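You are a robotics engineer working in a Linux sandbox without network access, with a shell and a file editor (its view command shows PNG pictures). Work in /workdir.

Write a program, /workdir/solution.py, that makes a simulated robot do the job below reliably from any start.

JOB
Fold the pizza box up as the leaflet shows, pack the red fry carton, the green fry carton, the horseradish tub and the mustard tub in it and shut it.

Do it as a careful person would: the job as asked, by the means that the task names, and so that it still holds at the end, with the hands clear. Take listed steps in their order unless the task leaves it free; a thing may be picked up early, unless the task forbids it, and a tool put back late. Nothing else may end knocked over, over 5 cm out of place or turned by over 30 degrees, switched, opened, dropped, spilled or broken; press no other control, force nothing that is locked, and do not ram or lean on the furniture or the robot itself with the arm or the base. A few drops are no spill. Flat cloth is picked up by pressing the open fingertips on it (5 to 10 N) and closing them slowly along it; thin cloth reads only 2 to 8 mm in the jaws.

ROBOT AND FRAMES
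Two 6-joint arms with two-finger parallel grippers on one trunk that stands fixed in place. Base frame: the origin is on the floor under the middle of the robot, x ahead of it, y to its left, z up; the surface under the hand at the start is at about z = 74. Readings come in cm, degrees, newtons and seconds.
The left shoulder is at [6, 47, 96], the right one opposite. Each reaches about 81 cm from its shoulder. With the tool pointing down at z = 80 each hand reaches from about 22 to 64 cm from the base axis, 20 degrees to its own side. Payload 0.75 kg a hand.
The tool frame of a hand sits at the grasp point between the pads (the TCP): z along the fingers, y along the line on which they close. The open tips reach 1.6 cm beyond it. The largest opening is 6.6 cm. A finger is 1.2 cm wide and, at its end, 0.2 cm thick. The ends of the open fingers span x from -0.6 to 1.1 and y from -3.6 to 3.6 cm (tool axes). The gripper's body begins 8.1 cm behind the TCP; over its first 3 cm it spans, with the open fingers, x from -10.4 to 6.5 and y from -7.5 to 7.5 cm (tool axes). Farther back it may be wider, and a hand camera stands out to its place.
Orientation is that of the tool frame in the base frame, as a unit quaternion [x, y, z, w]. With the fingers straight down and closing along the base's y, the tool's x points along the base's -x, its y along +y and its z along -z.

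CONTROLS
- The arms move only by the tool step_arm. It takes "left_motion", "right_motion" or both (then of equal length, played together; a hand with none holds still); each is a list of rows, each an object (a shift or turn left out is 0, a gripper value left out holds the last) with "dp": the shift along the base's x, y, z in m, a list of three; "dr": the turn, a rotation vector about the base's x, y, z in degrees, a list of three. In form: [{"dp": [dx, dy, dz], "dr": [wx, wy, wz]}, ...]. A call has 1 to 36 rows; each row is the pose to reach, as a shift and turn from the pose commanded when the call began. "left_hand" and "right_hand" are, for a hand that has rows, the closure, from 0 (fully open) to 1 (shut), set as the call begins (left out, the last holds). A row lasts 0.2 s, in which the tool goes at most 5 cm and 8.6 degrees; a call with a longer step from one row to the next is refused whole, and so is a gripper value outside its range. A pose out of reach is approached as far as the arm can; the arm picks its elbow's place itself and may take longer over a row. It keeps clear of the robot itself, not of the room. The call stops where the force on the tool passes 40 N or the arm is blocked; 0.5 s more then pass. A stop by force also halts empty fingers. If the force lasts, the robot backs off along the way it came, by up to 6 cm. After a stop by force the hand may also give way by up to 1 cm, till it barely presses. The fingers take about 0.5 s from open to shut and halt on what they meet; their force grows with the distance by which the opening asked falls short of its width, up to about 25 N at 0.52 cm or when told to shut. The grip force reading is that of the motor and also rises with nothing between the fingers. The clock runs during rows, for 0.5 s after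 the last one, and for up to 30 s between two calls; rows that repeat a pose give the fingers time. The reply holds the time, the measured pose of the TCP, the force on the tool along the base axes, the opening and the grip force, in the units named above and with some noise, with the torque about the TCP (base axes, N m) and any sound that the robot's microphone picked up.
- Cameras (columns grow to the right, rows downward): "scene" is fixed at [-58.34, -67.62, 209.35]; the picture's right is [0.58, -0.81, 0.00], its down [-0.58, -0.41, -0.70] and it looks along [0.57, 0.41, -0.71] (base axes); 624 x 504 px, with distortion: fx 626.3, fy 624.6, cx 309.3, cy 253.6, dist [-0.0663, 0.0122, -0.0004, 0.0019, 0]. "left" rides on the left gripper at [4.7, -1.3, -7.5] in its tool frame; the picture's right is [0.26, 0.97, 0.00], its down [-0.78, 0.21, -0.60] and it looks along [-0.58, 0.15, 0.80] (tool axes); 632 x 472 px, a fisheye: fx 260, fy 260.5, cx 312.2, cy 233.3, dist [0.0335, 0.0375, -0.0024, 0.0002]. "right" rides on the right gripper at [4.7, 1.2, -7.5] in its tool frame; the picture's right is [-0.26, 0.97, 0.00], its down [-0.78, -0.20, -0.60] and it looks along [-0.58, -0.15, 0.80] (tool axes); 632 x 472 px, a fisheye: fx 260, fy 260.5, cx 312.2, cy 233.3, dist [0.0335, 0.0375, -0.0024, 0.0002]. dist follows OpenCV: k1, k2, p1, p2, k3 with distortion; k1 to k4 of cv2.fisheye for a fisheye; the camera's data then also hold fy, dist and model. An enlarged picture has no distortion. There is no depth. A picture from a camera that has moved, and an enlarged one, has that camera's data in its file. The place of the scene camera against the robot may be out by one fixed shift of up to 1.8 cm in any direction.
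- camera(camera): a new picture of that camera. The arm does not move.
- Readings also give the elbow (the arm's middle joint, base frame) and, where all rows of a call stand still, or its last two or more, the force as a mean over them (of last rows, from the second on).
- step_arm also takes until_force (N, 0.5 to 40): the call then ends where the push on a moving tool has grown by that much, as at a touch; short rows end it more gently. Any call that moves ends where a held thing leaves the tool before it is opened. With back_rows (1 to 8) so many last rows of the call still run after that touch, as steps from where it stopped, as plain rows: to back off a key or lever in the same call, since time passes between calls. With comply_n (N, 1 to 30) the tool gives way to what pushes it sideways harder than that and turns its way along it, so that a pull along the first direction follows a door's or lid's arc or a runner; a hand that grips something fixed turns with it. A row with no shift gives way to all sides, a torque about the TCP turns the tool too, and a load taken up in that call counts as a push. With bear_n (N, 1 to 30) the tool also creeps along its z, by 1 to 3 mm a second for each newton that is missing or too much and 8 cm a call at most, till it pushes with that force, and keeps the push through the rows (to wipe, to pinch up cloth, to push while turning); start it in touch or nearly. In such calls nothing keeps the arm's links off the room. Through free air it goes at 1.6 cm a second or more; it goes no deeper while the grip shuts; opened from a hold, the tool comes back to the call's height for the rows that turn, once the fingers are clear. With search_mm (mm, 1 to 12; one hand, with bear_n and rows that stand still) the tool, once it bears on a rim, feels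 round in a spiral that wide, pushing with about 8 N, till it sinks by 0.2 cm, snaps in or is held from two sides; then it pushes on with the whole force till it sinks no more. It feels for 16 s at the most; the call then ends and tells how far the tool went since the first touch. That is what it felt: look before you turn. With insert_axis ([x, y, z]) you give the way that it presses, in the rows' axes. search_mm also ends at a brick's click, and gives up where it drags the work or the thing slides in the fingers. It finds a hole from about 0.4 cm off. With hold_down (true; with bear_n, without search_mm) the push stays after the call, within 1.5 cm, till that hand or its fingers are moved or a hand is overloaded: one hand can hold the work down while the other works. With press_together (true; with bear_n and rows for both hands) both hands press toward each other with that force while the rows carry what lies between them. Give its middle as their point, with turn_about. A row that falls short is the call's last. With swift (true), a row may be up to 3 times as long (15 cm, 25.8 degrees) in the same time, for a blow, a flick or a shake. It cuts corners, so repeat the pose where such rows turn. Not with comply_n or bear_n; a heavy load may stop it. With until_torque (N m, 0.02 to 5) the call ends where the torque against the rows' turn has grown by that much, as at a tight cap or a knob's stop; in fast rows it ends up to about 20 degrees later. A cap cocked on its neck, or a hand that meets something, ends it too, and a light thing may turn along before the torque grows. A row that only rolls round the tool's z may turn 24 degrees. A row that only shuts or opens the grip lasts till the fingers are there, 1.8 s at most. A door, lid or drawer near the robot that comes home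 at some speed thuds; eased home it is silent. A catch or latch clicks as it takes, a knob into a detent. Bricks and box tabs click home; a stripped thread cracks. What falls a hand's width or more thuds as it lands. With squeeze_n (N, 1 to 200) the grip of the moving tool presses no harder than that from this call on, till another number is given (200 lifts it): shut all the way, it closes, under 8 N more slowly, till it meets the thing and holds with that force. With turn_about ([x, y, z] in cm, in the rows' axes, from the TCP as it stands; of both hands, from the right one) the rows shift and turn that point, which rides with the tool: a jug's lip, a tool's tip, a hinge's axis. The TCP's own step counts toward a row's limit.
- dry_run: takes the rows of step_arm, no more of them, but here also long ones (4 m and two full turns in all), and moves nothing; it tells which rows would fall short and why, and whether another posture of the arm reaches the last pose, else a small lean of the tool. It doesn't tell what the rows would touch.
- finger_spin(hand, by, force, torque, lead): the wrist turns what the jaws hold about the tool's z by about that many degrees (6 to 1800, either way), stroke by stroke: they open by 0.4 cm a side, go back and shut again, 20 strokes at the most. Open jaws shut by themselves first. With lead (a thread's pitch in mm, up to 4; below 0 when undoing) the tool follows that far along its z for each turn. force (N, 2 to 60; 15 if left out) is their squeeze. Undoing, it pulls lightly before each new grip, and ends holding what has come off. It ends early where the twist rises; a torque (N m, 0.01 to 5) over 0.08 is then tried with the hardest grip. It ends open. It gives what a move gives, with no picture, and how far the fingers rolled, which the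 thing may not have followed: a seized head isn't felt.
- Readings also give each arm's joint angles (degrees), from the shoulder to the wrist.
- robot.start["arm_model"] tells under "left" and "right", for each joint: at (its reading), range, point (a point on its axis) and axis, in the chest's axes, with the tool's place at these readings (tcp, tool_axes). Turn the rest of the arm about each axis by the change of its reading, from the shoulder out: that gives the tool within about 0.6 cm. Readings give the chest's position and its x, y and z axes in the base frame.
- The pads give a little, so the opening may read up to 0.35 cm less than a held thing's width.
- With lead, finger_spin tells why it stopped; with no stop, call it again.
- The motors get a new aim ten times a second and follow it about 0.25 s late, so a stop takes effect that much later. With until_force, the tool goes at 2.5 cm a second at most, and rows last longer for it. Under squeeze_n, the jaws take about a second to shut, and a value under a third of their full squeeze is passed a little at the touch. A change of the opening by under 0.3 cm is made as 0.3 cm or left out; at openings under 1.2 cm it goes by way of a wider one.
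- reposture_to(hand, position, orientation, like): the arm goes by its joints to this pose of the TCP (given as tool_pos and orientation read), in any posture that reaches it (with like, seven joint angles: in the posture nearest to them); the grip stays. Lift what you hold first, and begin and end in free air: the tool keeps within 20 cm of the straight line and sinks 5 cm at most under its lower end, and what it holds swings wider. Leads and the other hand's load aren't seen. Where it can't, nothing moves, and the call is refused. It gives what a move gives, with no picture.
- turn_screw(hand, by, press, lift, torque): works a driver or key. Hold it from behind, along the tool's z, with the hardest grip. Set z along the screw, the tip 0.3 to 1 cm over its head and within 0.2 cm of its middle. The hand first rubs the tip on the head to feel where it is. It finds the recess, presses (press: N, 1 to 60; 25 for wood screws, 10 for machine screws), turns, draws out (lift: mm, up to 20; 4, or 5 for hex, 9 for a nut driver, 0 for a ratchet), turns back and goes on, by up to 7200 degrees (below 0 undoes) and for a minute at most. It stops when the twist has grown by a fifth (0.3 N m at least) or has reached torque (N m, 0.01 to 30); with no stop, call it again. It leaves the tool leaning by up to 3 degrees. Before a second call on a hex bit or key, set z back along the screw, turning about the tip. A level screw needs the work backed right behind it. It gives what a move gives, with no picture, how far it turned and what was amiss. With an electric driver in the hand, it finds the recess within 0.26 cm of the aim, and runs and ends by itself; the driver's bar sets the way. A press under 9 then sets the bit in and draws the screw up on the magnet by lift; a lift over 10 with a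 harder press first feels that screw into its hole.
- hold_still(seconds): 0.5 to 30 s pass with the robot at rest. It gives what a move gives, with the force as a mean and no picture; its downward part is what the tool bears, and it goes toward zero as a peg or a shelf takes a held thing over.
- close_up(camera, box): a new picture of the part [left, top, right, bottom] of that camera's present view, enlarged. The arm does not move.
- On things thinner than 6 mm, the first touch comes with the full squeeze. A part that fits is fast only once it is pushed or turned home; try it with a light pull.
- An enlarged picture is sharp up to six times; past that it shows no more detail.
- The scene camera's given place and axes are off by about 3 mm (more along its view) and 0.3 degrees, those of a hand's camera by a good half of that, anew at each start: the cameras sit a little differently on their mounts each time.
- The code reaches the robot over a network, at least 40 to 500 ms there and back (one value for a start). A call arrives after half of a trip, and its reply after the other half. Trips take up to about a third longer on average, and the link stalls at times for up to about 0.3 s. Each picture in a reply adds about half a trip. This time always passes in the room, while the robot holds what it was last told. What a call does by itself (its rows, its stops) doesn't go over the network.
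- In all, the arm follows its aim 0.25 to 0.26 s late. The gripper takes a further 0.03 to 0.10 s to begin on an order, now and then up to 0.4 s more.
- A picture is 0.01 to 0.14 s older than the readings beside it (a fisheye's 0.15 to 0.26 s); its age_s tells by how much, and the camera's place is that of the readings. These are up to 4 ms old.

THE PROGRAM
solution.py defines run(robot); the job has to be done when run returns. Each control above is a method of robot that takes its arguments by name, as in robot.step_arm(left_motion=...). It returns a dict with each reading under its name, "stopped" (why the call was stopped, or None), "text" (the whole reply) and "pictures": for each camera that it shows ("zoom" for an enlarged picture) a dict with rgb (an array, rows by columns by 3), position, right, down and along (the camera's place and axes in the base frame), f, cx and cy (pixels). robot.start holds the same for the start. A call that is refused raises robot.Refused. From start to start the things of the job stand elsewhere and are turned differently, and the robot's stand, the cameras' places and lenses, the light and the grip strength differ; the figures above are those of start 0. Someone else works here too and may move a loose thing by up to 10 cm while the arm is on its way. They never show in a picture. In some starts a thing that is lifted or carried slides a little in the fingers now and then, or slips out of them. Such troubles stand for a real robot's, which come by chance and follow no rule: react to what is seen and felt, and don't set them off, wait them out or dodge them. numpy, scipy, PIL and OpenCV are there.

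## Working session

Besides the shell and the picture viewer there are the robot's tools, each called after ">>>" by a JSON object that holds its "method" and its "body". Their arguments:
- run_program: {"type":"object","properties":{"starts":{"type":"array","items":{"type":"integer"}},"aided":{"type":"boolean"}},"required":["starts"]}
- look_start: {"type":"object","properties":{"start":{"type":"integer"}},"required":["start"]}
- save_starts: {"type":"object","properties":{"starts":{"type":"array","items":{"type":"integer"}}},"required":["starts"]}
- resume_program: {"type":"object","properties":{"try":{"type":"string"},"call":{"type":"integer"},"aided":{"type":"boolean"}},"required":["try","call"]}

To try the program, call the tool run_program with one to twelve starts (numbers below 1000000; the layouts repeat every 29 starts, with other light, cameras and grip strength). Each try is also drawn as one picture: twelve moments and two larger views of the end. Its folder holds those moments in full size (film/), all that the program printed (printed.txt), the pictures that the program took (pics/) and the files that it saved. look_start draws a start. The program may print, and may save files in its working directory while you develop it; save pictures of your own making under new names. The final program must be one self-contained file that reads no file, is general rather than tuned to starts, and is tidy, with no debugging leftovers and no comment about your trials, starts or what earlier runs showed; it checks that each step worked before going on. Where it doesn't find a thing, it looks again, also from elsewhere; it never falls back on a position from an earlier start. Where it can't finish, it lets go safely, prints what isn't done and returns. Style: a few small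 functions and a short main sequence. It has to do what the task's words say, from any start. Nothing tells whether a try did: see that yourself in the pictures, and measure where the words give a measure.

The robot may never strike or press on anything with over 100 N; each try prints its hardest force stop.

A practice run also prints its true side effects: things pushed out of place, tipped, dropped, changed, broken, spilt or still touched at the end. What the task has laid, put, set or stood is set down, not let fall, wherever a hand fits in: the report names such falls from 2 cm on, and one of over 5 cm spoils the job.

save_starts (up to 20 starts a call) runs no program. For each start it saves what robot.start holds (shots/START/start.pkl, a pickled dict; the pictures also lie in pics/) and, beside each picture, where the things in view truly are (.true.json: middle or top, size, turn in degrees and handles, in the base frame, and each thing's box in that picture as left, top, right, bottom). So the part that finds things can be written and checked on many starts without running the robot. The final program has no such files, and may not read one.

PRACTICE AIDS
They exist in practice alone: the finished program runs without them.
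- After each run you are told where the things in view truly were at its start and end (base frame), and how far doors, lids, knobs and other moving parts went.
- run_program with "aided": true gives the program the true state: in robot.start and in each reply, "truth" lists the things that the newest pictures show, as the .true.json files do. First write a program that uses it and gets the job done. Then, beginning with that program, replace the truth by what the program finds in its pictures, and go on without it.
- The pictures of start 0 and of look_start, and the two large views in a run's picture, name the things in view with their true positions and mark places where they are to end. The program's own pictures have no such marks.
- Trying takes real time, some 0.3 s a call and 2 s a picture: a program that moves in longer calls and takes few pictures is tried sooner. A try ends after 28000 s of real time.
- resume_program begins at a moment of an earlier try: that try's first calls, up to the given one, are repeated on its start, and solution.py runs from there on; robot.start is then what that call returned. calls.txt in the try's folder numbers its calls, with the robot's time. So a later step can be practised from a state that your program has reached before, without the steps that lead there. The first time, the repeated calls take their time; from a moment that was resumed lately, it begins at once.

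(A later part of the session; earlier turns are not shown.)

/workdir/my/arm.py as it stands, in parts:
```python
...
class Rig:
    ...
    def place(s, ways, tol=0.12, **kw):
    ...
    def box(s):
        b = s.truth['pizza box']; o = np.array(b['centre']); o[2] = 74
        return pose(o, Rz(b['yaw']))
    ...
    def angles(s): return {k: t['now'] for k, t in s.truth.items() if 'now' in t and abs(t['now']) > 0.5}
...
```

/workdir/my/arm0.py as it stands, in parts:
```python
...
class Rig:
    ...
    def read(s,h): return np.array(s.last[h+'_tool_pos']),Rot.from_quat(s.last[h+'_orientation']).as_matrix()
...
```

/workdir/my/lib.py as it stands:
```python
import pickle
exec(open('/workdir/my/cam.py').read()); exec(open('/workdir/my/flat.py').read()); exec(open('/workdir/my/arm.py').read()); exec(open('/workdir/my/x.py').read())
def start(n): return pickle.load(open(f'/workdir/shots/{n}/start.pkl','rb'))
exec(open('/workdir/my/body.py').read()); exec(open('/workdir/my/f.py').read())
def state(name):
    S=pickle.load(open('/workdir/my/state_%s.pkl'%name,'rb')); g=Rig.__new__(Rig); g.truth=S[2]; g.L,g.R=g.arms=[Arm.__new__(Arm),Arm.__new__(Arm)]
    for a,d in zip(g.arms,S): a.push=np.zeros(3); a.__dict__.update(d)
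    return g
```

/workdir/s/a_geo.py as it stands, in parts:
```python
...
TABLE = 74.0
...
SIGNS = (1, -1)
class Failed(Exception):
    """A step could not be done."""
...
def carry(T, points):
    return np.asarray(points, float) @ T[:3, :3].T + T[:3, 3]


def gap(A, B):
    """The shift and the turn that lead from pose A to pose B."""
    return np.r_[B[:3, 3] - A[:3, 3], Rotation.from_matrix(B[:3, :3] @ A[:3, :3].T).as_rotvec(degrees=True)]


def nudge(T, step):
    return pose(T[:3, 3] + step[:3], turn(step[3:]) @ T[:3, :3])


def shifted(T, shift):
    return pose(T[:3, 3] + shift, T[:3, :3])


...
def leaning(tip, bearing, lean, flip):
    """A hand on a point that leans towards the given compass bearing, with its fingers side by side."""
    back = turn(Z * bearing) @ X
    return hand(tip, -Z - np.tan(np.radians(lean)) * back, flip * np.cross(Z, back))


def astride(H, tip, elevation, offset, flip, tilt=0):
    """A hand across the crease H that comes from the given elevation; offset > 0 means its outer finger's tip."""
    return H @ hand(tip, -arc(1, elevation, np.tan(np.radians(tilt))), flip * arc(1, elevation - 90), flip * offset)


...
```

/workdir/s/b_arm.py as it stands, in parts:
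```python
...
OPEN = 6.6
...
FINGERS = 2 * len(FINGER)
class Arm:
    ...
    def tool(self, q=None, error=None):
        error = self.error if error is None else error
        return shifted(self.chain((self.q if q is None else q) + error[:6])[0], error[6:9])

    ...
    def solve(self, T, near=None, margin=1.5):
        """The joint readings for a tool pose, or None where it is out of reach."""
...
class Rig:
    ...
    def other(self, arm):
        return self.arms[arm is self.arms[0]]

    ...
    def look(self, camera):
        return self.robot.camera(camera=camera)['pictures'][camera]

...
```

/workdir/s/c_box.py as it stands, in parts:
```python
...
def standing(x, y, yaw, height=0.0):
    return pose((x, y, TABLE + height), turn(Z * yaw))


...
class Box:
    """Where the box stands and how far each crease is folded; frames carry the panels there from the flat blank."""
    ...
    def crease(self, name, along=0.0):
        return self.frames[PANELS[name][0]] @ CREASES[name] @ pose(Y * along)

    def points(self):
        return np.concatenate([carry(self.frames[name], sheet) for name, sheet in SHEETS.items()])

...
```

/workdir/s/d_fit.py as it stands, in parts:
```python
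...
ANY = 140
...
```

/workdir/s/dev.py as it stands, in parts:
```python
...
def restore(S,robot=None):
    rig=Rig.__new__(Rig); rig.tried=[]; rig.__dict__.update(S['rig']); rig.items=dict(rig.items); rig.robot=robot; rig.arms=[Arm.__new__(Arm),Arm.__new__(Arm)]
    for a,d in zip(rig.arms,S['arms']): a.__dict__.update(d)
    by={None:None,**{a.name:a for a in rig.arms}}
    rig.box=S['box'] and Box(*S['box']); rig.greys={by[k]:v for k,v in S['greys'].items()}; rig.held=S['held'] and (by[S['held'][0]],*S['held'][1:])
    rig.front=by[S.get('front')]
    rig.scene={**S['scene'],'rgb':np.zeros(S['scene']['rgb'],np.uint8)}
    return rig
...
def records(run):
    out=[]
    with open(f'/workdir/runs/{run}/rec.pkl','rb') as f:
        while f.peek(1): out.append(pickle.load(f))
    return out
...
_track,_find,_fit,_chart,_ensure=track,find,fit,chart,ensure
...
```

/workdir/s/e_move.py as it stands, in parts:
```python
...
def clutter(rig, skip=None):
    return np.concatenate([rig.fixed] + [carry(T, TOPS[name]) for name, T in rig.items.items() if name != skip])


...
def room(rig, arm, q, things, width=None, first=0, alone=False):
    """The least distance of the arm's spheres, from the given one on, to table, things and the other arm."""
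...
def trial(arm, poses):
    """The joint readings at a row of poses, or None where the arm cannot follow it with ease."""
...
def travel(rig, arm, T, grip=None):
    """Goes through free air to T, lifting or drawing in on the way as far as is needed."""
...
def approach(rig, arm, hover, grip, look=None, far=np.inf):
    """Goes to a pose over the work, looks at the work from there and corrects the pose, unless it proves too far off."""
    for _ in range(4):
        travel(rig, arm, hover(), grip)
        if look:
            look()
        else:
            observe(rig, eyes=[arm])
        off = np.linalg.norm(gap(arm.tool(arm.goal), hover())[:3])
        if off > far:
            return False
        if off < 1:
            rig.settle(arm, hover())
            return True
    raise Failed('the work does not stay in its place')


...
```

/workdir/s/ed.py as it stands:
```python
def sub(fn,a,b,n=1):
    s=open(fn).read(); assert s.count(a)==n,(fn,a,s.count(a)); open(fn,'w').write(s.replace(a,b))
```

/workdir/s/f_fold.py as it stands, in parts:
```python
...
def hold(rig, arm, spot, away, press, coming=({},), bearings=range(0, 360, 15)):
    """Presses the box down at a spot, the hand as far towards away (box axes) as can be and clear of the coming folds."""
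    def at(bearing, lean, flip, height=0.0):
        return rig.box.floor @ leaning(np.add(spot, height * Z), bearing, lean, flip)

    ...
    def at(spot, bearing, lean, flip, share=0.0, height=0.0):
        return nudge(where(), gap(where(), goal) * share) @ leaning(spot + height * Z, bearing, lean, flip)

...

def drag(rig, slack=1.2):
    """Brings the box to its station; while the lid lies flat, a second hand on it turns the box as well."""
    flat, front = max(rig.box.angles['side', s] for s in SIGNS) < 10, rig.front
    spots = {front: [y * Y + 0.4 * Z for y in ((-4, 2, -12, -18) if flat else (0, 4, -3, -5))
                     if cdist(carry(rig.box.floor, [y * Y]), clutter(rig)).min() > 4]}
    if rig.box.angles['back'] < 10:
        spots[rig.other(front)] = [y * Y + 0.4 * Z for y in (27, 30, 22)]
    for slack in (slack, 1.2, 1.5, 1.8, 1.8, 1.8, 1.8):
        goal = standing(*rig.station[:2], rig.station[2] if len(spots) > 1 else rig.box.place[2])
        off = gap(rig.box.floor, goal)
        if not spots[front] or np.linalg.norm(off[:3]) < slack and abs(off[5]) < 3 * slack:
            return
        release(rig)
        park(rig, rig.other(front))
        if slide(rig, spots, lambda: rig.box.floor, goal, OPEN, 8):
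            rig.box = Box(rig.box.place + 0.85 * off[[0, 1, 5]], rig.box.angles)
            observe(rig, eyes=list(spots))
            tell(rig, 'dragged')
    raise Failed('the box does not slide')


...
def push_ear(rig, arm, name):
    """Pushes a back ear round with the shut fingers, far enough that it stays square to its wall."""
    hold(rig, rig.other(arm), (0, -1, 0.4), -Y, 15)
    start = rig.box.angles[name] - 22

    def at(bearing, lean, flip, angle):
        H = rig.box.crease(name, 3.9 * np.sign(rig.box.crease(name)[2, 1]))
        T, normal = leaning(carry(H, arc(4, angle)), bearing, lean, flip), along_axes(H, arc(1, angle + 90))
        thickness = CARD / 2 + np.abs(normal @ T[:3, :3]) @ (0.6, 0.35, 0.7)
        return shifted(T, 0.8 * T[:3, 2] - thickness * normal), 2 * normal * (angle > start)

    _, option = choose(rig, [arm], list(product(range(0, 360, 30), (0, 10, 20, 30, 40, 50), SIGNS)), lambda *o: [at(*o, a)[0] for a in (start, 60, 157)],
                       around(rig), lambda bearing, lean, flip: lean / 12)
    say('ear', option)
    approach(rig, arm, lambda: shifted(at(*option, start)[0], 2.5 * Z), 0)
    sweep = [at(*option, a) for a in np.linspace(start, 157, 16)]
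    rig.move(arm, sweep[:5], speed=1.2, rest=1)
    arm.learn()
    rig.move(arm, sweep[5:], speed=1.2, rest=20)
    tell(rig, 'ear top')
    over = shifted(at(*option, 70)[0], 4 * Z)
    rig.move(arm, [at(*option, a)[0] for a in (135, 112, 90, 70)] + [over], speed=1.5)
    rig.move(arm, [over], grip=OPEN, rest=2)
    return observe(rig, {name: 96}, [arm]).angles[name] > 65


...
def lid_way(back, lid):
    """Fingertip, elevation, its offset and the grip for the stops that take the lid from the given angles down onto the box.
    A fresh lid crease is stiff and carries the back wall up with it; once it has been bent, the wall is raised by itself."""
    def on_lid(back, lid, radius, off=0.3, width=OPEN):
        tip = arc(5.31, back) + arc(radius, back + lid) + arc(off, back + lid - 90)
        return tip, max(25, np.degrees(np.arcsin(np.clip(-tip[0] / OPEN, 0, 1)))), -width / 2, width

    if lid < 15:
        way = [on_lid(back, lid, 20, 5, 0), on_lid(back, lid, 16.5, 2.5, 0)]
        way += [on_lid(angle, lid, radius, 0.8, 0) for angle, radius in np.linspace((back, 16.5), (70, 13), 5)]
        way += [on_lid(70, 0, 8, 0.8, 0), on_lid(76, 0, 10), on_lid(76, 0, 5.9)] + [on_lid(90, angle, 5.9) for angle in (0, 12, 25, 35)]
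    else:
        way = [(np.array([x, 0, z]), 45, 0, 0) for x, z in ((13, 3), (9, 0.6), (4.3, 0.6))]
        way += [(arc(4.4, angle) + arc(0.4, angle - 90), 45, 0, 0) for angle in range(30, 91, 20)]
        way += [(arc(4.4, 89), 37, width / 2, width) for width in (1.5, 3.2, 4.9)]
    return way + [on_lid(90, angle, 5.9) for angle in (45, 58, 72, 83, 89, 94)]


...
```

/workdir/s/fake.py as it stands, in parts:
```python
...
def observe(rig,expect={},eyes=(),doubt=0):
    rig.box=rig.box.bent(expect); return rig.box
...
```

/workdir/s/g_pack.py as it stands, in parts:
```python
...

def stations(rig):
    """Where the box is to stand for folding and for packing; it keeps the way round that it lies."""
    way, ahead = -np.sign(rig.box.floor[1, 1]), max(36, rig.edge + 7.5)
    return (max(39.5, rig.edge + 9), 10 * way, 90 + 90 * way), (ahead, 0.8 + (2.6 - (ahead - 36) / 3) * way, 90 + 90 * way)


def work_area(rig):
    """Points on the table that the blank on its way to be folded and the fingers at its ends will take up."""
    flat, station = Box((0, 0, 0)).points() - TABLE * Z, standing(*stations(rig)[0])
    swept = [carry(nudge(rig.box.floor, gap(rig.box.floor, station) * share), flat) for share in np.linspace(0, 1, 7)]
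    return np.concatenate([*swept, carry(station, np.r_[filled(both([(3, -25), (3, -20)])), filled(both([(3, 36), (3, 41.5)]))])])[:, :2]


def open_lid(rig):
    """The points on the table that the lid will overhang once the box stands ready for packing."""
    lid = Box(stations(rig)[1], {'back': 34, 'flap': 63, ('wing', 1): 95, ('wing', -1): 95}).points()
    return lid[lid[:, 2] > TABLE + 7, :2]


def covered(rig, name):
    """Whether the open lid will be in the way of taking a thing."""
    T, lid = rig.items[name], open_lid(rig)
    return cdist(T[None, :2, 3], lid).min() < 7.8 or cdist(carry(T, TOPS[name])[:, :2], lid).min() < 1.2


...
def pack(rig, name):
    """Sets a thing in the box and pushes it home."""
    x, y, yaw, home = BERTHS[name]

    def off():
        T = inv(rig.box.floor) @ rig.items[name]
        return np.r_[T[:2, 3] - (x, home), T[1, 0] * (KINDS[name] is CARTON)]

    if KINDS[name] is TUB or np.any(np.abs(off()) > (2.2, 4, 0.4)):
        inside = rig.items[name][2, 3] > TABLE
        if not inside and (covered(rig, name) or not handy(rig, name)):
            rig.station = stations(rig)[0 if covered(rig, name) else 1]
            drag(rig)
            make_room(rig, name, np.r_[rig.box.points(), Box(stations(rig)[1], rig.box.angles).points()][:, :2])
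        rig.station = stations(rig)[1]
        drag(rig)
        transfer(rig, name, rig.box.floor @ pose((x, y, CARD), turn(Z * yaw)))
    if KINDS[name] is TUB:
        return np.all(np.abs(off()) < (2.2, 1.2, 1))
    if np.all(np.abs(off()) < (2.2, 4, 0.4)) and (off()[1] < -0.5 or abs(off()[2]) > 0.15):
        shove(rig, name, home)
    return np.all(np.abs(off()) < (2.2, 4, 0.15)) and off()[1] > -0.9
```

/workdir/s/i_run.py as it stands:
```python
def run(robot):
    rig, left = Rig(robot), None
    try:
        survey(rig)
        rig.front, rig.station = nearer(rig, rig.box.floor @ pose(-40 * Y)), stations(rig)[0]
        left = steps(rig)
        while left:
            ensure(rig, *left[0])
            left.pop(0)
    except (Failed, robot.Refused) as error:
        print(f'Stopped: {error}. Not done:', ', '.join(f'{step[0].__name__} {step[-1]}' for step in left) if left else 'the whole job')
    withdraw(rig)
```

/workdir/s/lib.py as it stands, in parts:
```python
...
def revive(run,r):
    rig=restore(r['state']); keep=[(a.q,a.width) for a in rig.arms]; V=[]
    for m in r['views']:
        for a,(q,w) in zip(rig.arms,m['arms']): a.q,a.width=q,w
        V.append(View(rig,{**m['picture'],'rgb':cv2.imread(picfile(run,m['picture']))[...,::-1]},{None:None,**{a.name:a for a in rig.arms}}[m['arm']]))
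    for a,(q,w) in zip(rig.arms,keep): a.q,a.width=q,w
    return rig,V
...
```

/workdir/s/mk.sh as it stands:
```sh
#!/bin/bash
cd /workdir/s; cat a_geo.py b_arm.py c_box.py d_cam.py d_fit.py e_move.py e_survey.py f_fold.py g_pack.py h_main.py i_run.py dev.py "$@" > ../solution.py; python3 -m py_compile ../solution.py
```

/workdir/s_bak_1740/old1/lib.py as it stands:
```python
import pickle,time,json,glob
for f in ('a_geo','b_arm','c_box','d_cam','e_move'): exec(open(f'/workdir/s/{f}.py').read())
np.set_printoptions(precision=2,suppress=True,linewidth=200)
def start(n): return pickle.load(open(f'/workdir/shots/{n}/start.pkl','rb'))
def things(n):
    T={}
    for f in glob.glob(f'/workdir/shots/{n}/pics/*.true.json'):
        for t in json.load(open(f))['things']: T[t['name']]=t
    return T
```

```bash
cd /workdir/runs && tail -12 085_start144/res.txt | cut -c1-190; tail -8 085_start134/res.txt | cut -c1-190; ls 085_start144/film | tail -4; ls 085_start129/pics | grep -E '^(27[5-9]|28|29)' | grep png | head -30; awk '$1>=276 && $1<=296' 085_start129/log.txt | cut -c1-210
```

```text
[579 1107s] lid [-5. -7.  4.] [-2.  1.  9.] | 36.0 4.3 74.1 -172.0  lid=22
[580 1108s] lid [ 0. -3. -2.] [-3.  2. 10.] | 36.0 4.3 74.1 -172.0  lid=31
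[581 1110s] lid [-0. -3. -2.] [-2.  2. 10.] | 36.0 4.3 74.1 -172.0  lid=44
[582 1111s] lid [ 0. -2. -3.] [-1.  2. 10.] | 36.0 4.3 74.1 -172.0  lid=59
  seen off 587 [-0.01 -0.04  0.72] 0.67
[587 1116s] let go -7.5 | 35.9 4.3 74.1 -172.0  lid=75
tuck (1, 0)
[592 1129s] tucking [-6.  6.  3.] | 35.9 4.4 74.1 -172.0  inner=98 flap=114
[593 1132s] tucking [-4.  5.  4.] | 35.9 4.4 74.1 -172.0  lid=82 flap=116
[594 1134s] tucking [ 5. -3. -6.] | 36.0 4.4 74.1 -172.0 
[596 1142s] tucking [ 3. -2. -6.] | 36.1 4.6 74.1 -172.0 
[603 1155s] DONE shut lid | 36.0 4.6 74.1 -172.0  back=88 lid=89 flap=90
[581 1158s] lid [ 1. -1. -3.] [-3.  3. 10.] | 35.7 3.1 74.1 -172.0  lid=56
[586 1164s] let go -2.4 | 35.7 3.2 74.1 -172.0  lid=70
tuck (-1, 0)
[589 1174s] tucking [-5.  7.  3.] | 35.7 3.2 74.1 -172.0  back=89 lid=73 flap=116
[590 1177s] tucking [-4.  6.  4.] | 35.7 3.2 74.1 -172.0  lid=82
[591 1179s] tucking [ 2. -3. -8.] | 35.7 3.2 74.1 -172.0  lid=85 flap=114
[593 1188s] tucking [ 3. -2. -7.] | 35.7 3.2 74.1 -172.0  back=90 lid=89 flap=92
[600 1203s] DONE shut lid | 35.7 3.2 74.1 -172.0  back=88 lid=91 flap=89 BE-=90
08_651s.png
09_898s.png
10_1000s.png
11_1168s.png
289_zoom.png
290_left.png
296_zoom.png
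297_left.png
278 515.0 l [43.23 12.67 76.02] e[ 0.2  0.   0.1  0.5 -0.7 -0.8] F[-1. -1. 19.] w6.58 | r [36.94 -1.1  82.26] e[-0.4  0.2 -0.4 -0.2  0.5  0.3] F[ 2.  3. -4.] w6.6 | 
279 523.0 l [43.23 12.67 76.02] e[ 0.2  0.   0.1  0.5 -0.7 -0.8] F[-1. -0. 20.] w6.58 | r [54.53  0.5  80.64] e[-1.2  0.6 -0.7 -0.6  1.5  0.8] F[-3. -4.  4.] w6.6 | 
280 524.2 l [43.6  12.69 76.06] e[ 0.6  0.1  0.2  0.3 -1.4 -0.5] F[-1. -1. 17.] w6.51 | r [53.03  2.   80.59] e[-2.7  2.1 -0.7 -0.5  1.3  3.1] F[-0.  5.  6.] w0.57 | 
283 525.6 l [43.6  12.69 76.06] e[ 0.6  0.1  0.2  0.3 -1.4 -0.5] F[-0.  0. 17.] w6.51 | r [53.03  1.98 80.54] e[-2.7  2.1 -0.8 -0.5  1.3  3. ] F[-2.  4.  5.] w0.57 | 
284 528.1 l [43.89 12.89 76.13] e[ 0.9  0.3  0.3  0.3 -1.7 -0.3] F[ 4. -1. 18.] w6.51 | r [53.56  2.59 80.23] e[-3.1  2.2 -1.1 -1.3  1.8  3.5] F[-20. -14.   4.] w0.6 | 
285 528.9 l [43.92 12.87 76.13] e[ 0.9  0.2  0.3  0.2 -1.8 -0.2] F[ 4. -1. 17.] w6.51 | r [53.58  2.6  80.18] e[-3.1  2.2 -1.1 -1.3  1.8  3.5] F[-22. -13.   3.] w0.6 | 
288 530.2 l [43.92 12.87 76.13] e[ 0.9  0.2  0.3  0.2 -1.8 -0.2] F[ 3. -1. 18.] w6.51 | r [53.58  2.6  80.18] e[-3.1  2.2 -1.1 -1.3  1.8  3.5] F[-20. -12.   3.] w0.6 | 
289 532.6 l [44.19 13.1  76.12] e[ 1.2  0.5  0.2  0.3 -2.1 -0.1] F[ 3.  0. 17.] w6.46 | r [54.67  3.43 80.22] e[-3.   2.2 -1.1 -1.2  1.9  3.5] F[-23. -17.   4.] w0.62 | 
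290 533.4 l [44.19 13.1  76.12] e[ 1.2  0.5  0.2  0.3 -2.1 -0.1] F[ 4. -1. 17.] w6.46 | r [54.7   3.46 80.29] e[-3.   2.2 -1.  -1.1  1.8  3.5] F[-22. -16.   3.] w0.62 | 
293 534.7 l [44.25 13.16 76.12] e[ 1.2  0.5  0.2  0.3 -2.1 -0. ] F[ 4. -1. 17.] w6.46 | r [54.7   3.46 80.29] e[-3.   2.2 -1.  -1.1  1.8  3.5] F[-21. -14.   4.] w0.62 | 
294 539.0 l [44.69 14.3  83.85] e[ 0.   0.  -0.1 -0.   0.2  0.2] F[ 1. -0. -4.] w6.55 | r [56.8   1.79 80.37] e[-0.9  0.5 -0.9 -0.7  1.   0.7] F[-5. -4.  2.] w0.23 | 
295 541.4 l [44.72 14.27 83.99] e[ 0.  -0.   0.  -0.1  0.1  0.1] F[ 0. -1. -4.] w6.55 | r [54.58 -0.58 85.96] e[-0.7  0.4 -1.3 -0.7  1.2  0.8] F[13. 11. -3.] w6.6 | 
296 544.5 l [26.79 38.04 96.31] e[-0.2  0.   0.3 -0.4 -0.7 -0.2] F[ 5. -4.  0.] w6.55 | r [54.54 -0.64 85.93] e[-0.8  0.3 -1.3 -0.8  1.3  0.7] F[11. 10. -3.] w6.6 | 
```

View /workdir/runs/085_start144/film.png

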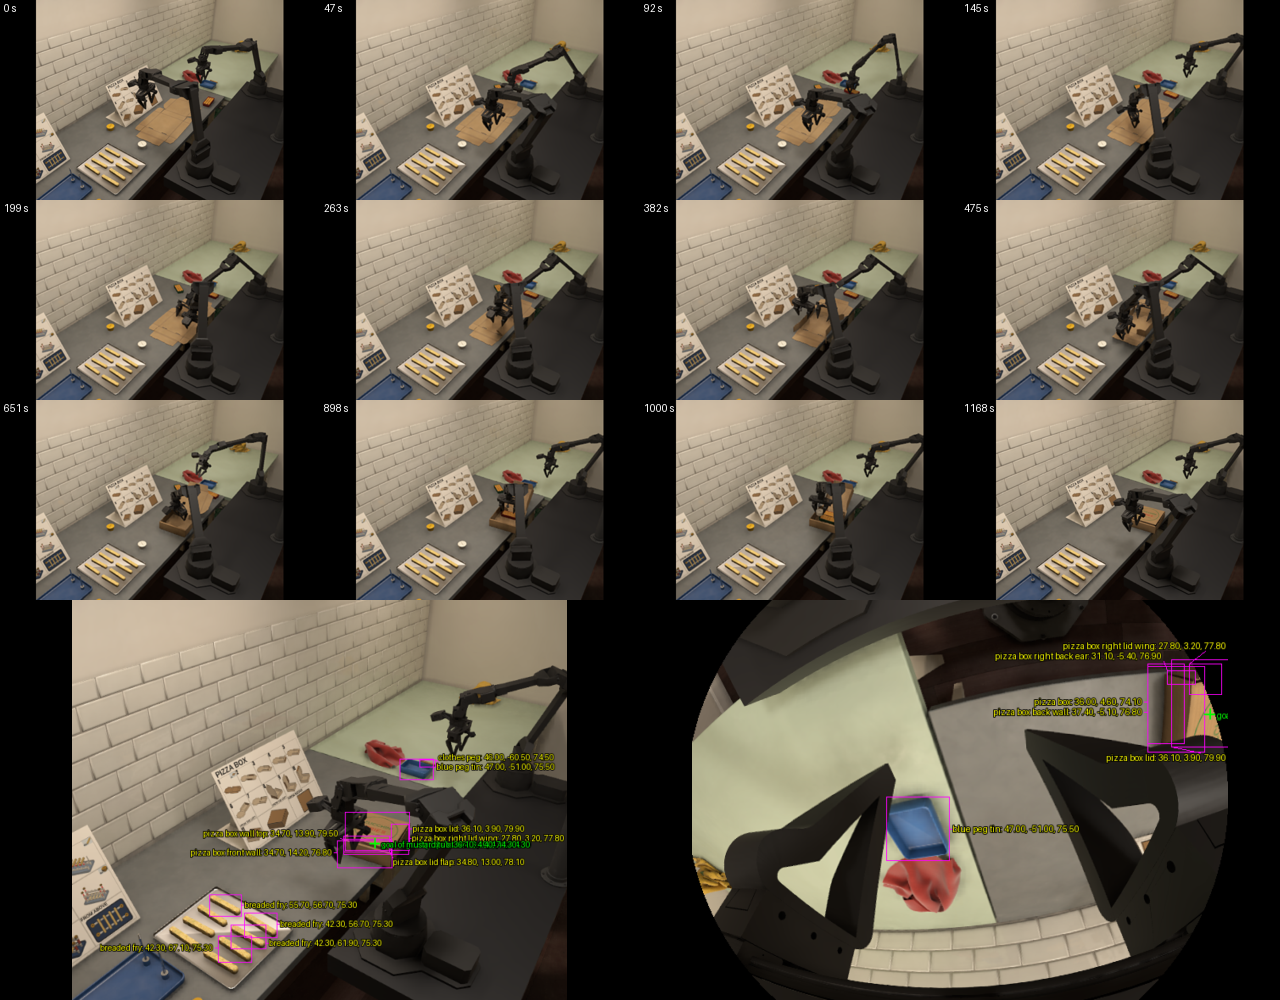

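```bash
cat > /tmp/q.py <<'E'
exec(open('/workdir/s/lib.py').read())
for d in sorted(glob.glob('/workdir/runs/08[45]_*')):
    run=d.split('/')[-1]; R=records(run)
    ks=[k for k,r in enumerate(R) if r['kind']=='state' and r['tag']=='shut']
    if not ks: continue
    T=[r for r in R[ks[0]:] if r['kind']=='track']
    r=next(r for r in T if r['state']['held'] and r['state']['held'][1][1]<-9) if '141' not in run else T[0]
    rig=restore(r['state']); helper=rig.front; arm=rig.other(helper)
    if '141' in run:
        rig,V=revive(run,r); _track(rig,V,{},ANY); helper=rig.front; arm=rig.other(helper)
        helper.goal=helper.solve(rig.box.floor@leaning(np.array((0,-9.55,5.6)),270,45,1))
    way=lid_way(rig.box.angles['back'],rig.box.angles['lid']); out=[]
    for o in product(SIGNS,range(-40,41,10)):
        rd=trial(arm,[astride(rig.box.crease('back'),*s[:3],*o) for s in way])
        if rd is not None:
            L=[room(rig,arm,q,clutter(rig),OPEN,FINGERS) for q in rd]; A=[room(rig,arm,q,clutter(rig),OPEN,FINGERS,True) for q in rd]
            out.append((round(min(L),1),o,int(np.argmin(L)),round(min(A),1)))
    print(run,rig.box.place.round(1),sorted(out)[::-1][:3],len(out))
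E
python3 /tmp/q.py 2>&1 | sed 's/np.float64//g'
```

```text
084_start100 [ 41.3   2.6 185.8] [((4.1), (-1, -20), 0, (4.1)), ((3.6), (-1, -10), 0, (3.6)), ((3.5), (-1, 0), 0, (3.5))] 5
084_start101 [ 35.6   3.1 183.9] [((2.8), (-1, 0), 0, (2.8)), ((2.7), (-1, -10), 0, (2.7)), ((2.6), (-1, 10), 0, (2.6))] 6
084_start106 [ 40.2   3.  184.9] [((5.1), (-1, 0), 12, (5.1)), ((4.9), (-1, -10), 12, (4.9)), ((4.8), (-1, 10), 12, (4.8))] 5
084_start108 [ 36.6   4.3 187.6] [((5.1), (-1, 0), 12, (5.1)), ((4.9), (-1, -10), 12, (4.9)), ((4.8), (-1, 10), 12, (4.8))] 6
084_start109 [35.5 -1.1 -7.2] [((5.1), (1, 0), 12, (5.1)), ((4.9), (1, 10), 12, (4.9)), ((4.8), (1, -10), 12, (4.8))] 6
084_start87 [ 36.3   4.3 185.1] [((3.0), (-1, 0), 0, (3.0)), ((2.9), (-1, 20), 0, (2.9)), ((2.8), (-1, -10), 0, (2.8))] 5
084_start89 [ 36.4   3.8 186.2] [((3.4), (-1, 0), 0, (3.4)), ((3.2), (-1, 10), 0, (3.2)), ((3.2), (-1, -10), 0, (3.2))] 6
084_start90 [ 36.2   4.2 183.4] [((3.2), (-1, 0), 0, (3.2)), ((3.2), (-1, -10), 0, (3.2)), ((3.1), (-1, 30), 0, (3.1))] 5
084_start92 [ 36.    3.8 185.9] [((5.1), (-1, 0), 12, (5.1)), ((4.9), (-1, -10), 0, (4.9)), ((4.8), (-1, 10), 12, (4.8))] 6
084_start95 [36.  -2.5 -5. ] [((5.1), (1, 0), 12, (5.1)), ((4.9), (1, 10), 12, (4.9)), ((4.8), (1, -10), 12, (4.8))] 6
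084_start99 [ 36.5   4.1 187. ] [((3.7), (-1, 0), 0, (3.7)), ((3.5), (-1, 10), 0, (3.5)), ((3.5), (-1, -10), 0, (3.5))] 6
085_start121 [ 36.    4.1 185.5] [((5.1), (-1, 0), 12, (5.1)), ((4.9), (-1, -10), 12, (4.9)), ((4.8), (-1, 10), 12, (4.8))] 5
085_start123 [ 36.1   4.3 186.5] [((4.8), (-1, 0), 0, (4.8)), ((4.7), (-1, 10), 0, (4.7)), ((4.6), (-1, -10), 0, (4.6))] 6
085_start128 [ 35.9   3.6 188.5] [((1.6), (-1, 0), 0, (1.6)), ((1.5), (-1, -10), 0, (1.5)), ((1.4), (-1, 10), 0, (1.4))] 6
085_start129 [ 41.1   1.9 182.1] [((4.6), (-1, -20), 12, (4.6)), ((3.8), (-1, -10), 0, (3.8)), ((3.1), (-1, 0), 0, (3.1))] 6
085_start132 [ 35.8   3.4 187. ] [((3.2), (-1, -20), 0, (3.2)), ((3.1), (-1, -10), 0, (3.1)), ((2.9), (-1, 0), 0, (2.9))] 6
085_start134 [ 35.7   3.5 188.2] [((2.7), (-1, -20), 0, (2.7)), ((2.6), (-1, -10), 0, (2.6)), ((2.5), (-1, 30), 0, (2.5))] 6
085_start138 [36.5 -2.8 -7.7] [((5.1), (1, 0), 12, (5.1)), ((4.9), (1, 10), 12, (4.9)), ((4.8), (1, -10), 12, (4.8))] 6
085_start140 [ 35.8   3.6 185.5] [((4.6), (-1, 10), 0, (4.6)), ((4.5), (-1, 0), 0, (4.5)), ((4.5), (-1, -10), 0, (4.5))] 5
085_start141 [ 36.    3.3 186.7] [((-0.3), (-1, 0), 0, (-0.3)), ((-0.5), (-1, -10), 0, (-0.5)), ((-0.6), (-1, 10), 0, (-0.6))] 6
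085_start142 [ 36.3   4.1 185.5] [((3.7), (-1, -20), 0, (3.7)), ((3.4), (-1, -10), 0, (3.4)), ((3.3), (-1, 0), 0, (3.3))] 6
085_start144 [ 36.1   4.3 188.4] [((5.1), (-1, 0), 12, (5.1)), ((4.9), (-1, -10), 12, (4.9)), ((4.8), (-1, 10), 12, (4.8))] 6
```

```bash
cd /workdir/s && cat > /tmp/e2.py <<'E'
import sys; sys.path.insert(0,'/workdir/s')
from ed import sub
sub('f_fold.py', """    def on_lid(back, lid, radius, off=0.3, width=OPEN):
""", """    def on_lid(back, lid, radius, off=0.3, width=OPEN, elevation=25):
""")
sub('f_fold.py', "        return tip, max(25, np.degrees(", "        return tip, max(elevation, np.degrees(")
sub('f_fold.py', "way = [on_lid(back, lid, 20, 5, 0), on_lid(back, lid, 16.5, 2.5, 0)]", "way = [on_lid(back, lid, 20, 4.2, 0, 33), on_lid(back, lid, 16.5, 2.5, 0, 30)]")
# hover over the back ear
sub('f_fold.py', "approach(rig, arm, lambda: shifted(at(*option, start)[0], 2.5 * Z), 0)", "approach(rig, arm, lambda: shifted(at(*option, start)[0], 4 * Z), 0)")
sub('f_fold.py', """    hold(rig, rig.other(arm), (0, -1, 0.4), -Y, 15)
    start = rig.box.angles[name] - 22
""", """    rig.station = station(rig, 'lid')
    hold(rig, rig.other(arm), (0, -1, 0.4), -Y, 15)
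    start = rig.box.angles[name] - 22
""")
sub('g_pack.py', '''def stations(rig):
    """Where the box is to stand for folding and for packing; it keeps the way round that it lies."""
    way, ahead = -np.sign(rig.box.floor[1, 1]), max(36, rig.edge + 7.5)
    return (max(39.5, rig.edge + 9), 10 * way, 90 + 90 * way), (ahead, 0.8 + (2.6 - (ahead - 36) / 3) * way, 90 + 90 * way)


''', '')
sub('f_fold.py', '''def drag(rig, slack=1.2):
''', '''def station(rig, work):
    """Where the box is to stand for folding its 'walls' or its 'lid', or for 'packing'; it keeps the way round that it lies."""
    way, ahead = -np.sign(rig.box.floor[1, 1]), max(36, rig.edge + 7.5)
    places = {'walls': (max(39.5, ahead + 1.5), 10 * way), 'lid': (max(39.5, ahead), 10 * way),
              'packing': (ahead, 0.8 + (2.6 - (ahead - 36) / 3) * way)}
    return (*places[work], 90 + 90 * way)


def drag(rig, slack=1.2):
''')
sub('g_pack.py', """    flat, station = Box((0, 0, 0)).points() - TABLE * Z, standing(*stations(rig)[0])
    swept = [carry(nudge(rig.box.floor, gap(rig.box.floor, station) * share), flat) for share in np.linspace(0, 1, 7)]
    return np.concatenate([*swept, carry(station, np.r_[""", """    flat, goal = Box((0, 0, 0)).points() - TABLE * Z, standing(*station(rig, 'walls'))
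    swept = [carry(nudge(rig.box.floor, gap(rig.box.floor, goal) * share), flat) for share in np.linspace(0, 1, 7)]
    return np.concatenate([*swept, carry(goal, np.r_[""")
sub('g_pack.py', "lid = Box(stations(rig)[1], {", "lid = Box(station(rig, 'packing'), {")
sub('g_pack.py', "rig.station = stations(rig)[0 if covered(rig, name) else 1]", "rig.station = station(rig, 'lid' if covered(rig, name) else 'packing')")
sub('g_pack.py', "Box(stations(rig)[1], rig.box.angles)", "Box(station(rig, 'packing'), rig.box.angles)")
sub('g_pack.py', "        rig.station = stations(rig)[1]\n", "        rig.station = station(rig, 'packing')\n")
sub('i_run.py', "stations(rig)[0]", "station(rig, 'walls')")
sub('e_move.py', '''    """Goes to a pose over the work, looks at the work from there and corrects the pose, unless it proves too far off."""
    for _ in range(4):
        travel(rig, arm, hover(), grip)
        if look:
            look()
        else:
            observe(rig, eyes=[arm])
''', '''    """Goes to a pose over the work, looks at the work from there and corrects the pose, unless it proves too far off.
    Play in a joint can make full corrections swing to and fro, so the later ones are halved."""
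    for share in (1, 1, 0.5, 0.5, 0.3):
        travel(rig, arm, hover(), grip)
        if np.linalg.norm(gap(arm.tool(arm.goal), arm.tool())[:3]) > 3:
            raise Failed(f'the {arm.name} hand is caught')
        error = arm.error
        if look:
            look()
        else:
            observe(rig, eyes=[arm])
        arm.error = error + share * (arm.error - error)
''')
E
python3 /tmp/e2.py; grep -n 'stations' *.py; ./mk.sh; python3 /tmp/q.py 2>&1 | sed 's/np.float64//g' | cut -c1-130
cat > /tmp/q2.py <<'E'
import glob,re,numpy as np
# tracking error of readings just before each observation of a hover (largest ones)
exec(open('/workdir/s/lib.py').read())
out=[]
for d in sorted(glob.glob('/workdir/runs/08[245]_*')):
    run=d.split('/')[-1]
    for r in records(run):
        if r['kind'] in('track','find') and not r.get('expect'):
            rig=restore(r['state'])
            for m in r['views']:
                if m['arm']:
                    a=rig.arms[m['arm']=='right']; out.append((round(np.linalg.norm(gap(a.tool(a.goal),a.tool())[:3]),2),run,r['state']['n'],a.name))
print(len(out),sorted(out)[::-1][:14])
E
python3 /tmp/q2.py | sed 's/np.float64//g'
```

```text
084_start100 [ 41.3   2.6 185.8] [((5.1), (-1, 0), 12, (5.1)), ((4.9), (-1, -10), 12, (4.9)), ((4.8), (-1, 10), 12, (4.8))] 5
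084_start101 [ 35.6   3.1 183.9] [((5.1), (-1, 0), 12, (5.1)), ((4.9), (-1, -10), 12, (4.9)), ((4.8), (-1, 10), 12, (4.8))] 6
084_start106 [ 40.2   3.  184.9] [((5.1), (-1, 0), 12, (5.1)), ((4.9), (-1, -10), 12, (4.9)), ((4.8), (-1, 10), 12, (4.8))] 5
084_start108 [ 36.6   4.3 187.6] [((5.1), (-1, 0), 12, (5.1)), ((4.9), (-1, -10), 12, (4.9)), ((4.8), (-1, 10), 12, (4.8))] 6
084_start109 [35.5 -1.1 -7.2] [((5.1), (1, 0), 12, (5.1)), ((4.9), (1, 10), 12, (4.9)), ((4.8), (1, -10), 12, (4.8))] 6
084_start87 [ 36.3   4.3 185.1] [((5.1), (-1, 0), 12, (5.1)), ((4.9), (-1, -10), 12, (4.9)), ((4.8), (-1, 10), 12, (4.8))] 5
084_start89 [ 36.4   3.8 186.2] [((4.8), (-1, 10), 1, (4.8)), ((4.7), (-1, 0), 1, (4.7)), ((4.5), (-1, -10), 1, (4.5))] 6
084_start90 [ 36.2   4.2 183.4] [((5.1), (-1, 0), 12, (5.1)), ((4.9), (-1, -10), 12, (4.9)), ((4.8), (-1, 10), 12, (4.8))] 5
084_start92 [ 36.    3.8 185.9] [((5.1), (-1, 0), 12, (5.1)), ((4.9), (-1, -10), 12, (4.9)), ((4.8), (-1, 10), 12, (4.8))] 6
084_start95 [36.  -2.5 -5. ] [((5.1), (1, 0), 12, (5.1)), ((4.9), (1, 10), 12, (4.9)), ((4.8), (1, -10), 12, (4.8))] 6
084_start99 [ 36.5   4.1 187. ] [((5.0), (-1, 0), 1, (5.0)), ((4.8), (-1, 10), 12, (4.8)), ((4.8), (-1, -10), 1, (4.8))] 6
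085_start121 [ 36.    4.1 185.5] [((5.1), (-1, 0), 12, (5.1)), ((4.9), (-1, -10), 12, (4.9)), ((4.8), (-1, 10), 12, (4.8))] 5
085_start123 [ 36.1   4.3 186.5] [((5.1), (-1, 0), 12, (5.1)), ((4.9), (-1, -10), 12, (4.9)), ((4.8), (-1, 10), 12, (4.8))] 6
085_start128 [ 35.9   3.6 188.5] [((3.2), (-1, 10), 1, (3.2)), ((3.2), (-1, 0), 1, (3.2)), ((3.1), (-1, -10), 1, (3.1))] 6
085_start129 [ 41.1   1.9 182.1] [((5.1), (-1, 0), 12, (5.1)), ((4.9), (-1, -10), 12, (4.9)), ((4.8), (-1, 10), 12, (4.8))] 6
085_start132 [ 35.8   3.4 187. ] [((5.1), (-1, 0), 12, (5.1)), ((4.9), (-1, -10), 12, (4.9)), ((4.8), (-1, 10), 12, (4.8))] 6
085_start134 [ 35.7   3.5 188.2] [((4.9), (-1, 0), 0, (4.9)), ((4.9), (-1, -10), 12, (4.9)), ((4.8), (-1, 10), 0, (4.8))] 6
085_start138 [36.5 -2.8 -7.7] [((5.1), (1, 0), 12, (5.1)), ((4.9), (1, 10), 12, (4.9)), ((4.8), (1, -10), 12, (4.8))] 6
085_start140 [ 35.8   3.6 185.5] [((5.1), (-1, 0), 12, (5.1)), ((4.9), (-1, -10), 12, (4.9)), ((4.8), (-1, 10), 12, (4.8))] 5
085_start141 [ 36.    3.3 186.7] [((2.0), (-1, 0), 0, (2.0)), ((1.9), (-1, -10), 0, (1.9)), ((1.7), (-1, 10), 0, (1.7))] 6
085_start142 [ 36.3   4.1 185.5] [((4.8), (-1, -10), 1, (4.8)), ((4.6), (-1, 0), 1, (4.6)), ((4.6), (-1, -20), 12, (4.6))] 6
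085_start144 [ 36.1   4.3 188.4] [((5.1), (-1, 0), 12, (5.1)), ((4.9), (-1, -10), 12, (4.9)), ((4.8), (-1, 10), 12, (4.8))] 6
3696 [((3.99), '085_start129', 287, 'right'), ((3.86), '085_start129', 292, 'right'), ((3.58), '084_start106', 307, 'right'), ((3.51), '085_start129', 282, 'right'), ((3.51), '084_start106', 312, 'right'), ((1.4), '085_start140', 384, 'right'), ((1.34), '085_start121', 491, 'right'), ((1.32), '085_start142', 560, 'right'), ((1.29), '084_start106', 363, 'right'), ((1.26), '082_start66', 328, 'left'), ((1.24), '082_start60', 267, 'left'), ((1.17), '085_start135', 373, 'right'), ((1.14), '085_start132', 301, 'right'), ((1.11), '084_start113', 255, 'right')]
```

```bash
cd /workdir/runs; awk '$1>=587 && $1<=600' 085_start144/log.txt | cut -c1-210; echo; awk '$1>=586 && $1<=596' 085_start134/log.txt | cut -c1-210; echo; grep -h tucking 085_start132/res.txt | cut -c1-100; awk '$1>=590 && $1<=600' 085_start132/log.txt | cut -c1-210; ls 085_start144/pics/*.png | sort -V | tail -5
```

```text
587 1116.3 l [34.01 21.08 82.84] e[ 0.2  0.2  0.2 -0.2 -0.8 -0.3] F[ 4. -3. -5.] w6.55 | r [37.81 -3.64 80.62] e[ 0.3 -0.3 -0.5 -0.1  0.4  0.1] F[-5. -7.  3.] w6.6 | 
588 1122.4 l [34.47 18.06 82.59] e[ 0.4  0.   0.1 -0.2 -0.8  0.7] F[ 2. -2.  2.] w6.55 | r [37.81 -3.65 80.57] e[ 0.3 -0.3 -0.5 -0.2  0.4  0.2] F[-3. -6.  4.] w6.6 | 
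589 1123.7 l [34.42 18.13 82.51] e[ 0.4  0.1 -0.  -0.1 -0.1  1.1] F[ 1. -2.  1.] w0.0 | r [37.81 -3.65 80.57] e[ 0.3 -0.3 -0.5 -0.2  0.4  0.2] F[-3. -6.  3.] w6.6 | 
590 1124.8 l [34.05 18.11 82.41] e[ 0.   0.1 -0.1  0.2 -0.3 -0.2] F[ 2. -1. -3.] w0.0 | r [37.85 -3.6  80.62] e[ 0.4 -0.2 -0.5 -0.1  0.3  0.2] F[-3. -5.  4.] w6.6 | 
591 1125.9 l [33.99 17.88 82.69] e[-0.1 -0.1  0.2 -0.1  0.  -0.1] F[ 2.  0. -6.] w0.0 | r [37.85 -3.6  80.62] e[ 0.4 -0.2 -0.5 -0.1  0.3  0.2] F[-3. -4.  4.] w6.6 | 
592 1129.4 l [35.13 13.3  81.22] e[ 0.3  0.4 -0.2  0.1 -0.   0.2] F[-6.  6.  3.] w0.0 | r [37.82 -3.63 80.61] e[ 0.3 -0.3 -0.5 -0.2  0.4  0.2] F[-1. -5.  4.] w6.6 | 
593 1131.7 l [35.13 13.38 80.31] e[ 0.3  0.3 -0.2  0.2 -0.5  0.1] F[-4.  5.  4.] w0.0 | r [37.83 -3.5  80.32] e[ 0.4 -0.4  0.   0.   0.3 -0.1] F[ -5. -10.   8.] w6.58 | 
594 1133.8 l [34.93 13.97 80.61] e[ 0.2  0.1 -0.2  0.3 -0.6 -0.1] F[ 5. -3. -6.] w0.0 | r [37.86 -3.36 80.13] e[ 0.4 -0.3  0.3 -0.   0.1  0.2] F[-6. -9. 14.] w6.6 | 
595 1136.4 l [33.68 20.51 84.05] e[ 0.  -0.1  0.  -0.2 -0.4 -0.3] F[ 4. -2. -6.] w0.0 | r [37.83 -3.28 80.18] e[ 0.4 -0.3  0.4 -0.   0.   0.4] F[-6. -9. 13.] w6.6 | 
596 1142.5 l [33.56 20.61 84.07] e[-0.1  0.   0.  -0.1 -0.3 -0.2] F[ 3. -2. -6.] w0.0 | r [37.94 -3.09 80.09] e[ 0.5 -0.1  0.8  0.3 -0.6  0.5] F[-5. -9. 21.] w6.6 | 
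597 1145.0 l [33.56 20.61 84.07] e[-0.1  0.   0.  -0.1 -0.3 -0.2] F[ 3. -1. -5.] w0.0 | r [ 38.46 -11.35  94.54] e[-0.2 -0.4 -0.8 -0.9  0.7  0.2] F[-0. -1. -5.] w6.6 | 
598 1148.0 l [33.62 20.65 84.13] e[-0.   0.1  0.1 -0.1 -0.4 -0.1] F[ 3. -2. -5.] w0.0 | r [ 26.73 -38.35  96.03] e[-0.3 -0.4  0.  -0.1  0.2 -0. ] F[6. 2. 1.] w6.6 | 
599 1153.0 l [26.63 38.26 96.29] e[-0.4  0.3  0.3 -0.3 -0.5 -0.1] F[ 1.  1. -4.] w6.58 | r [ 26.63 -38.4   95.93] e[-0.4 -0.4 -0.1 -0.2  0.4 -0. ] F[4. 2. 1.] w6.6 | 

586 1163.5 l [33.26 20.5  82.3 ] e[-0.1  0.   0.1  0.1 -0.2 -0.5] F[ 4. -3. -5.] w6.56 | r [37.47 -4.65 81.02] e[ 0.4 -0.5 -0.1 -0.2  0.3 -0.8] F[-5. -7.  3.] w6.59 | 
587 1169.6 l [33.46 16.89 84.53] e[-0.  -0.   0.1 -0.2 -0.3 -0.4] F[ 1. -1.  3.] w6.56 | r [37.44 -4.55 81.02] e[ 0.4 -0.4 -0.1 -0.2  0.2 -0.6] F[-3. -4.  2.] w6.59 | 
588 1170.9 l [33.49 16.98 84.43] e[-0.   0.1  0.  -0.2  0.3 -0.1] F[-2. -0.  2.] w0.0 | r [37.44 -4.55 81.02] e[ 0.4 -0.4 -0.1 -0.2  0.2 -0.6] F[-2. -6.  3.] w6.59 | 
589 1174.5 l [34.52 12.19 82.93] e[ 0.3  0.2 -0.1  0.4 -0.4  0.3] F[-5.  7.  3.] w0.0 | r [37.41 -4.59 80.99] e[ 0.3 -0.4 -0.1 -0.3  0.3 -0.5] F[-2. -6.  4.] w6.59 | 
590 1176.8 l [34.52 12.49 80.42] e[ 0.4  0.2 -0.1  0.  -0.3  0.2] F[-4.  6.  4.] w0.0 | r [37.32 -4.37 80.46] e[ 0.3 -0.5  0.1  0.1  0.4 -0.8] F[-6. -9.  7.] w6.59 | 
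591 1179.0 l [34.12 13.12 80.67] e[ 0.1  0.  -0.1  0.6 -0.4 -0.1] F[ 2. -3. -8.] w0.0 | r [37.38 -4.21 80.13] e[ 0.3 -0.4  0.3  0.3  0.  -0.4] F[-5. -8. 10.] w6.59 | 
592 1181.5 l [33.15 19.7  84.04] e[ 0.1 -0.1  0.   0.2 -0.5 -0.1] F[ 3. -2. -7.] w0.0 | r [37.33 -4.22 79.71] e[ 0.3 -0.4 -0.1 -0.1  0.1 -0.3] F[-2. -3.  5.] w6.59 | 
593 1187.7 l [33.13 19.76 84.06] e[ 0.  -0.   0.   0.2 -0.6 -0.1] F[ 3. -2. -7.] w0.0 | r [37.38 -3.98 79.72] e[ 0.3 -0.2  0.4  0.  -0.4  0. ] F[-3. -4. 17.] w6.59 | 
594 1190.3 l [33.15 19.75 84.12] e[ 0.1 -0.1  0.1  0.2 -0.7 -0.1] F[ 3. -2. -5.] w0.0 | r [ 38.15 -11.93  94.77] e[-0.  -0.2 -0.5 -0.4  0.6 -0.3] F[-0.  0. -5.] w6.59 | 
595 1193.3 l [33.14 19.74 84.15] e[ 0.1 -0.1  0.1  0.1 -0.7 -0.2] F[ 3. -1. -5.] w0.0 | r [ 26.73 -38.16  96.21] e[-0.3 -0.2  0.2  0.4  0.  -0.1] F[6. 3. 2.] w6.59 | 
596 1200.8 l [26.84 37.81 96.29] e[-0.2 -0.2  0.3 -0.5 -0.6 -0.7] F[ 0.  0. -3.] w6.59 | r [ 26.66 -38.27  96.15] e[-0.3 -0.3  0.2  0.2  0.1 -0.3] F[4. 1. 0.] w6.59 | 

[592 1072s] tucking [-5.  6.  4.] | 35.6 3.9 74.1 -173.0  flap=113
[593 1074s] tucking [-4.  4.  4.] | 35.5 3.9 74.1 -173.0  back=87 lid=82 flap=110
[594 1076s] tucking [ 4. -4. -7.] | 35.5 3.8 74.1 -173.0  lid=91 flap=89
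[596 1085s] tucking [ 2. -2. -6.] | 35.5 3.8 74.1 -173.0  lid=94 flap=86
590 1067.3 l [34.29 17.01 85.34] e[ 0.1 -0.2  0.2  0.   0.2 -0.5] F[-2. -0. -4.] w0.0 | r [37.25 -4.23 81.09] e[ 0.2  0.1  0.   0.4 -0.1  0.1] F[-2. -5.  4.] w6.6 | 
591 1068.2 l [34.12 17.27 85.2 ] e[-0.1  0.1  0.  -0.2 -0.4  0.2] F[ 3. -2. -1.] w0.0 | r [37.23 -4.25 81.  ] e[ 0.2  0.1 -0.1  0.3  0.   0.1] F[-2. -5.  3.] w6.6 | 
592 1071.7 l [35.12 12.52 83.4 ] e[ 0.3  0.4 -0.2  0.5  0.7  0.6] F[-5.  6.  4.] w0.0 | r [37.27 -4.21 81.05] e[ 0.2  0.1 -0.   0.4 -0.1  0.1] F[-2. -6.  5.] w6.6 | 
593 1074.2 l [35.19 12.79 80.22] e[ 0.4  0.2 -0.3  0.4  0.2  0.4] F[-4.  4.  4.] w0.0 | r [37.22 -4.19 80.36] e[ 0.2 -0.1  0.   0.1  0.1  0.2] F[-5. -9.  4.] w6.6 | 
594 1076.2 l [34.69 13.51 80.54] e[ 0.   0.2 -0.3  0.2  0.5  0. ] F[ 4. -4. -7.] w0.0 | r [37.17 -4.08 79.65] e[ 0.2 -0.1 -0.1 -0.4  0.   0.1] F[-4. -7.  5.] w6.6 | 
595 1078.6 l [33.84 20.02 83.7 ] e[ 0.  -0.1 -0.3  0.1  0.6  0.1] F[ 4. -3. -6.] w0.0 | r [37.16 -4.12 79.55] e[ 0.2 -0.1 -0.2 -0.6  0.1  0.2] F[-3. -6.  5.] w6.6 | 
596 1084.6 l [33.81 20.06 83.75] e[-0.  -0.  -0.3 -0.   0.6  0.1] F[ 2. -2. -6.] w0.0 | r [37.24 -4.09 79.23] e[ 0.2 -0.1 -0.1 -0.5 -0.6  0.8] F[-1. -4. 10.] w6.6 | 
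597 1087.0 l [33.76 20.08 83.79] e[-0.1 -0.  -0.3 -0.   0.6  0.1] F[ 2. -1. -5.] w0.0 | r [ 37.79 -11.56  94.94] e[-0.2  0.3 -0.4 -0.3  0.4  0.1] F[-1.  1. -5.] w6.6 | 
598 1089.9 l [33.76 20.08 83.79] e[-0.1 -0.  -0.3 -0.   0.6  0.1] F[ 2. -2. -5.] w0.0 | r [ 26.5  -37.95  96.36] e[-0.5  0.1  0.4  0.2 -0.2  0.3] F[4. 2. 1.] w6.6 | 
599 1094.5 l [27.05 38.26 96.24] e[ 0.1  0.3  0.2  0.1 -0.8  0.7] F[ 0.  1. -4.] w6.58 | r [ 26.44 -38.06  96.3 ] e[-0.6 -0.1  0.3  0.1 -0.1  0.2] F[4. 3. 1.] w6.6 | 
085_start144/pics/637_zoom.png
085_start144/pics/638_left.png
085_start144/pics/652_zoom.png
085_start144/pics/653_left.png
085_start144/pics/654_right.png
```

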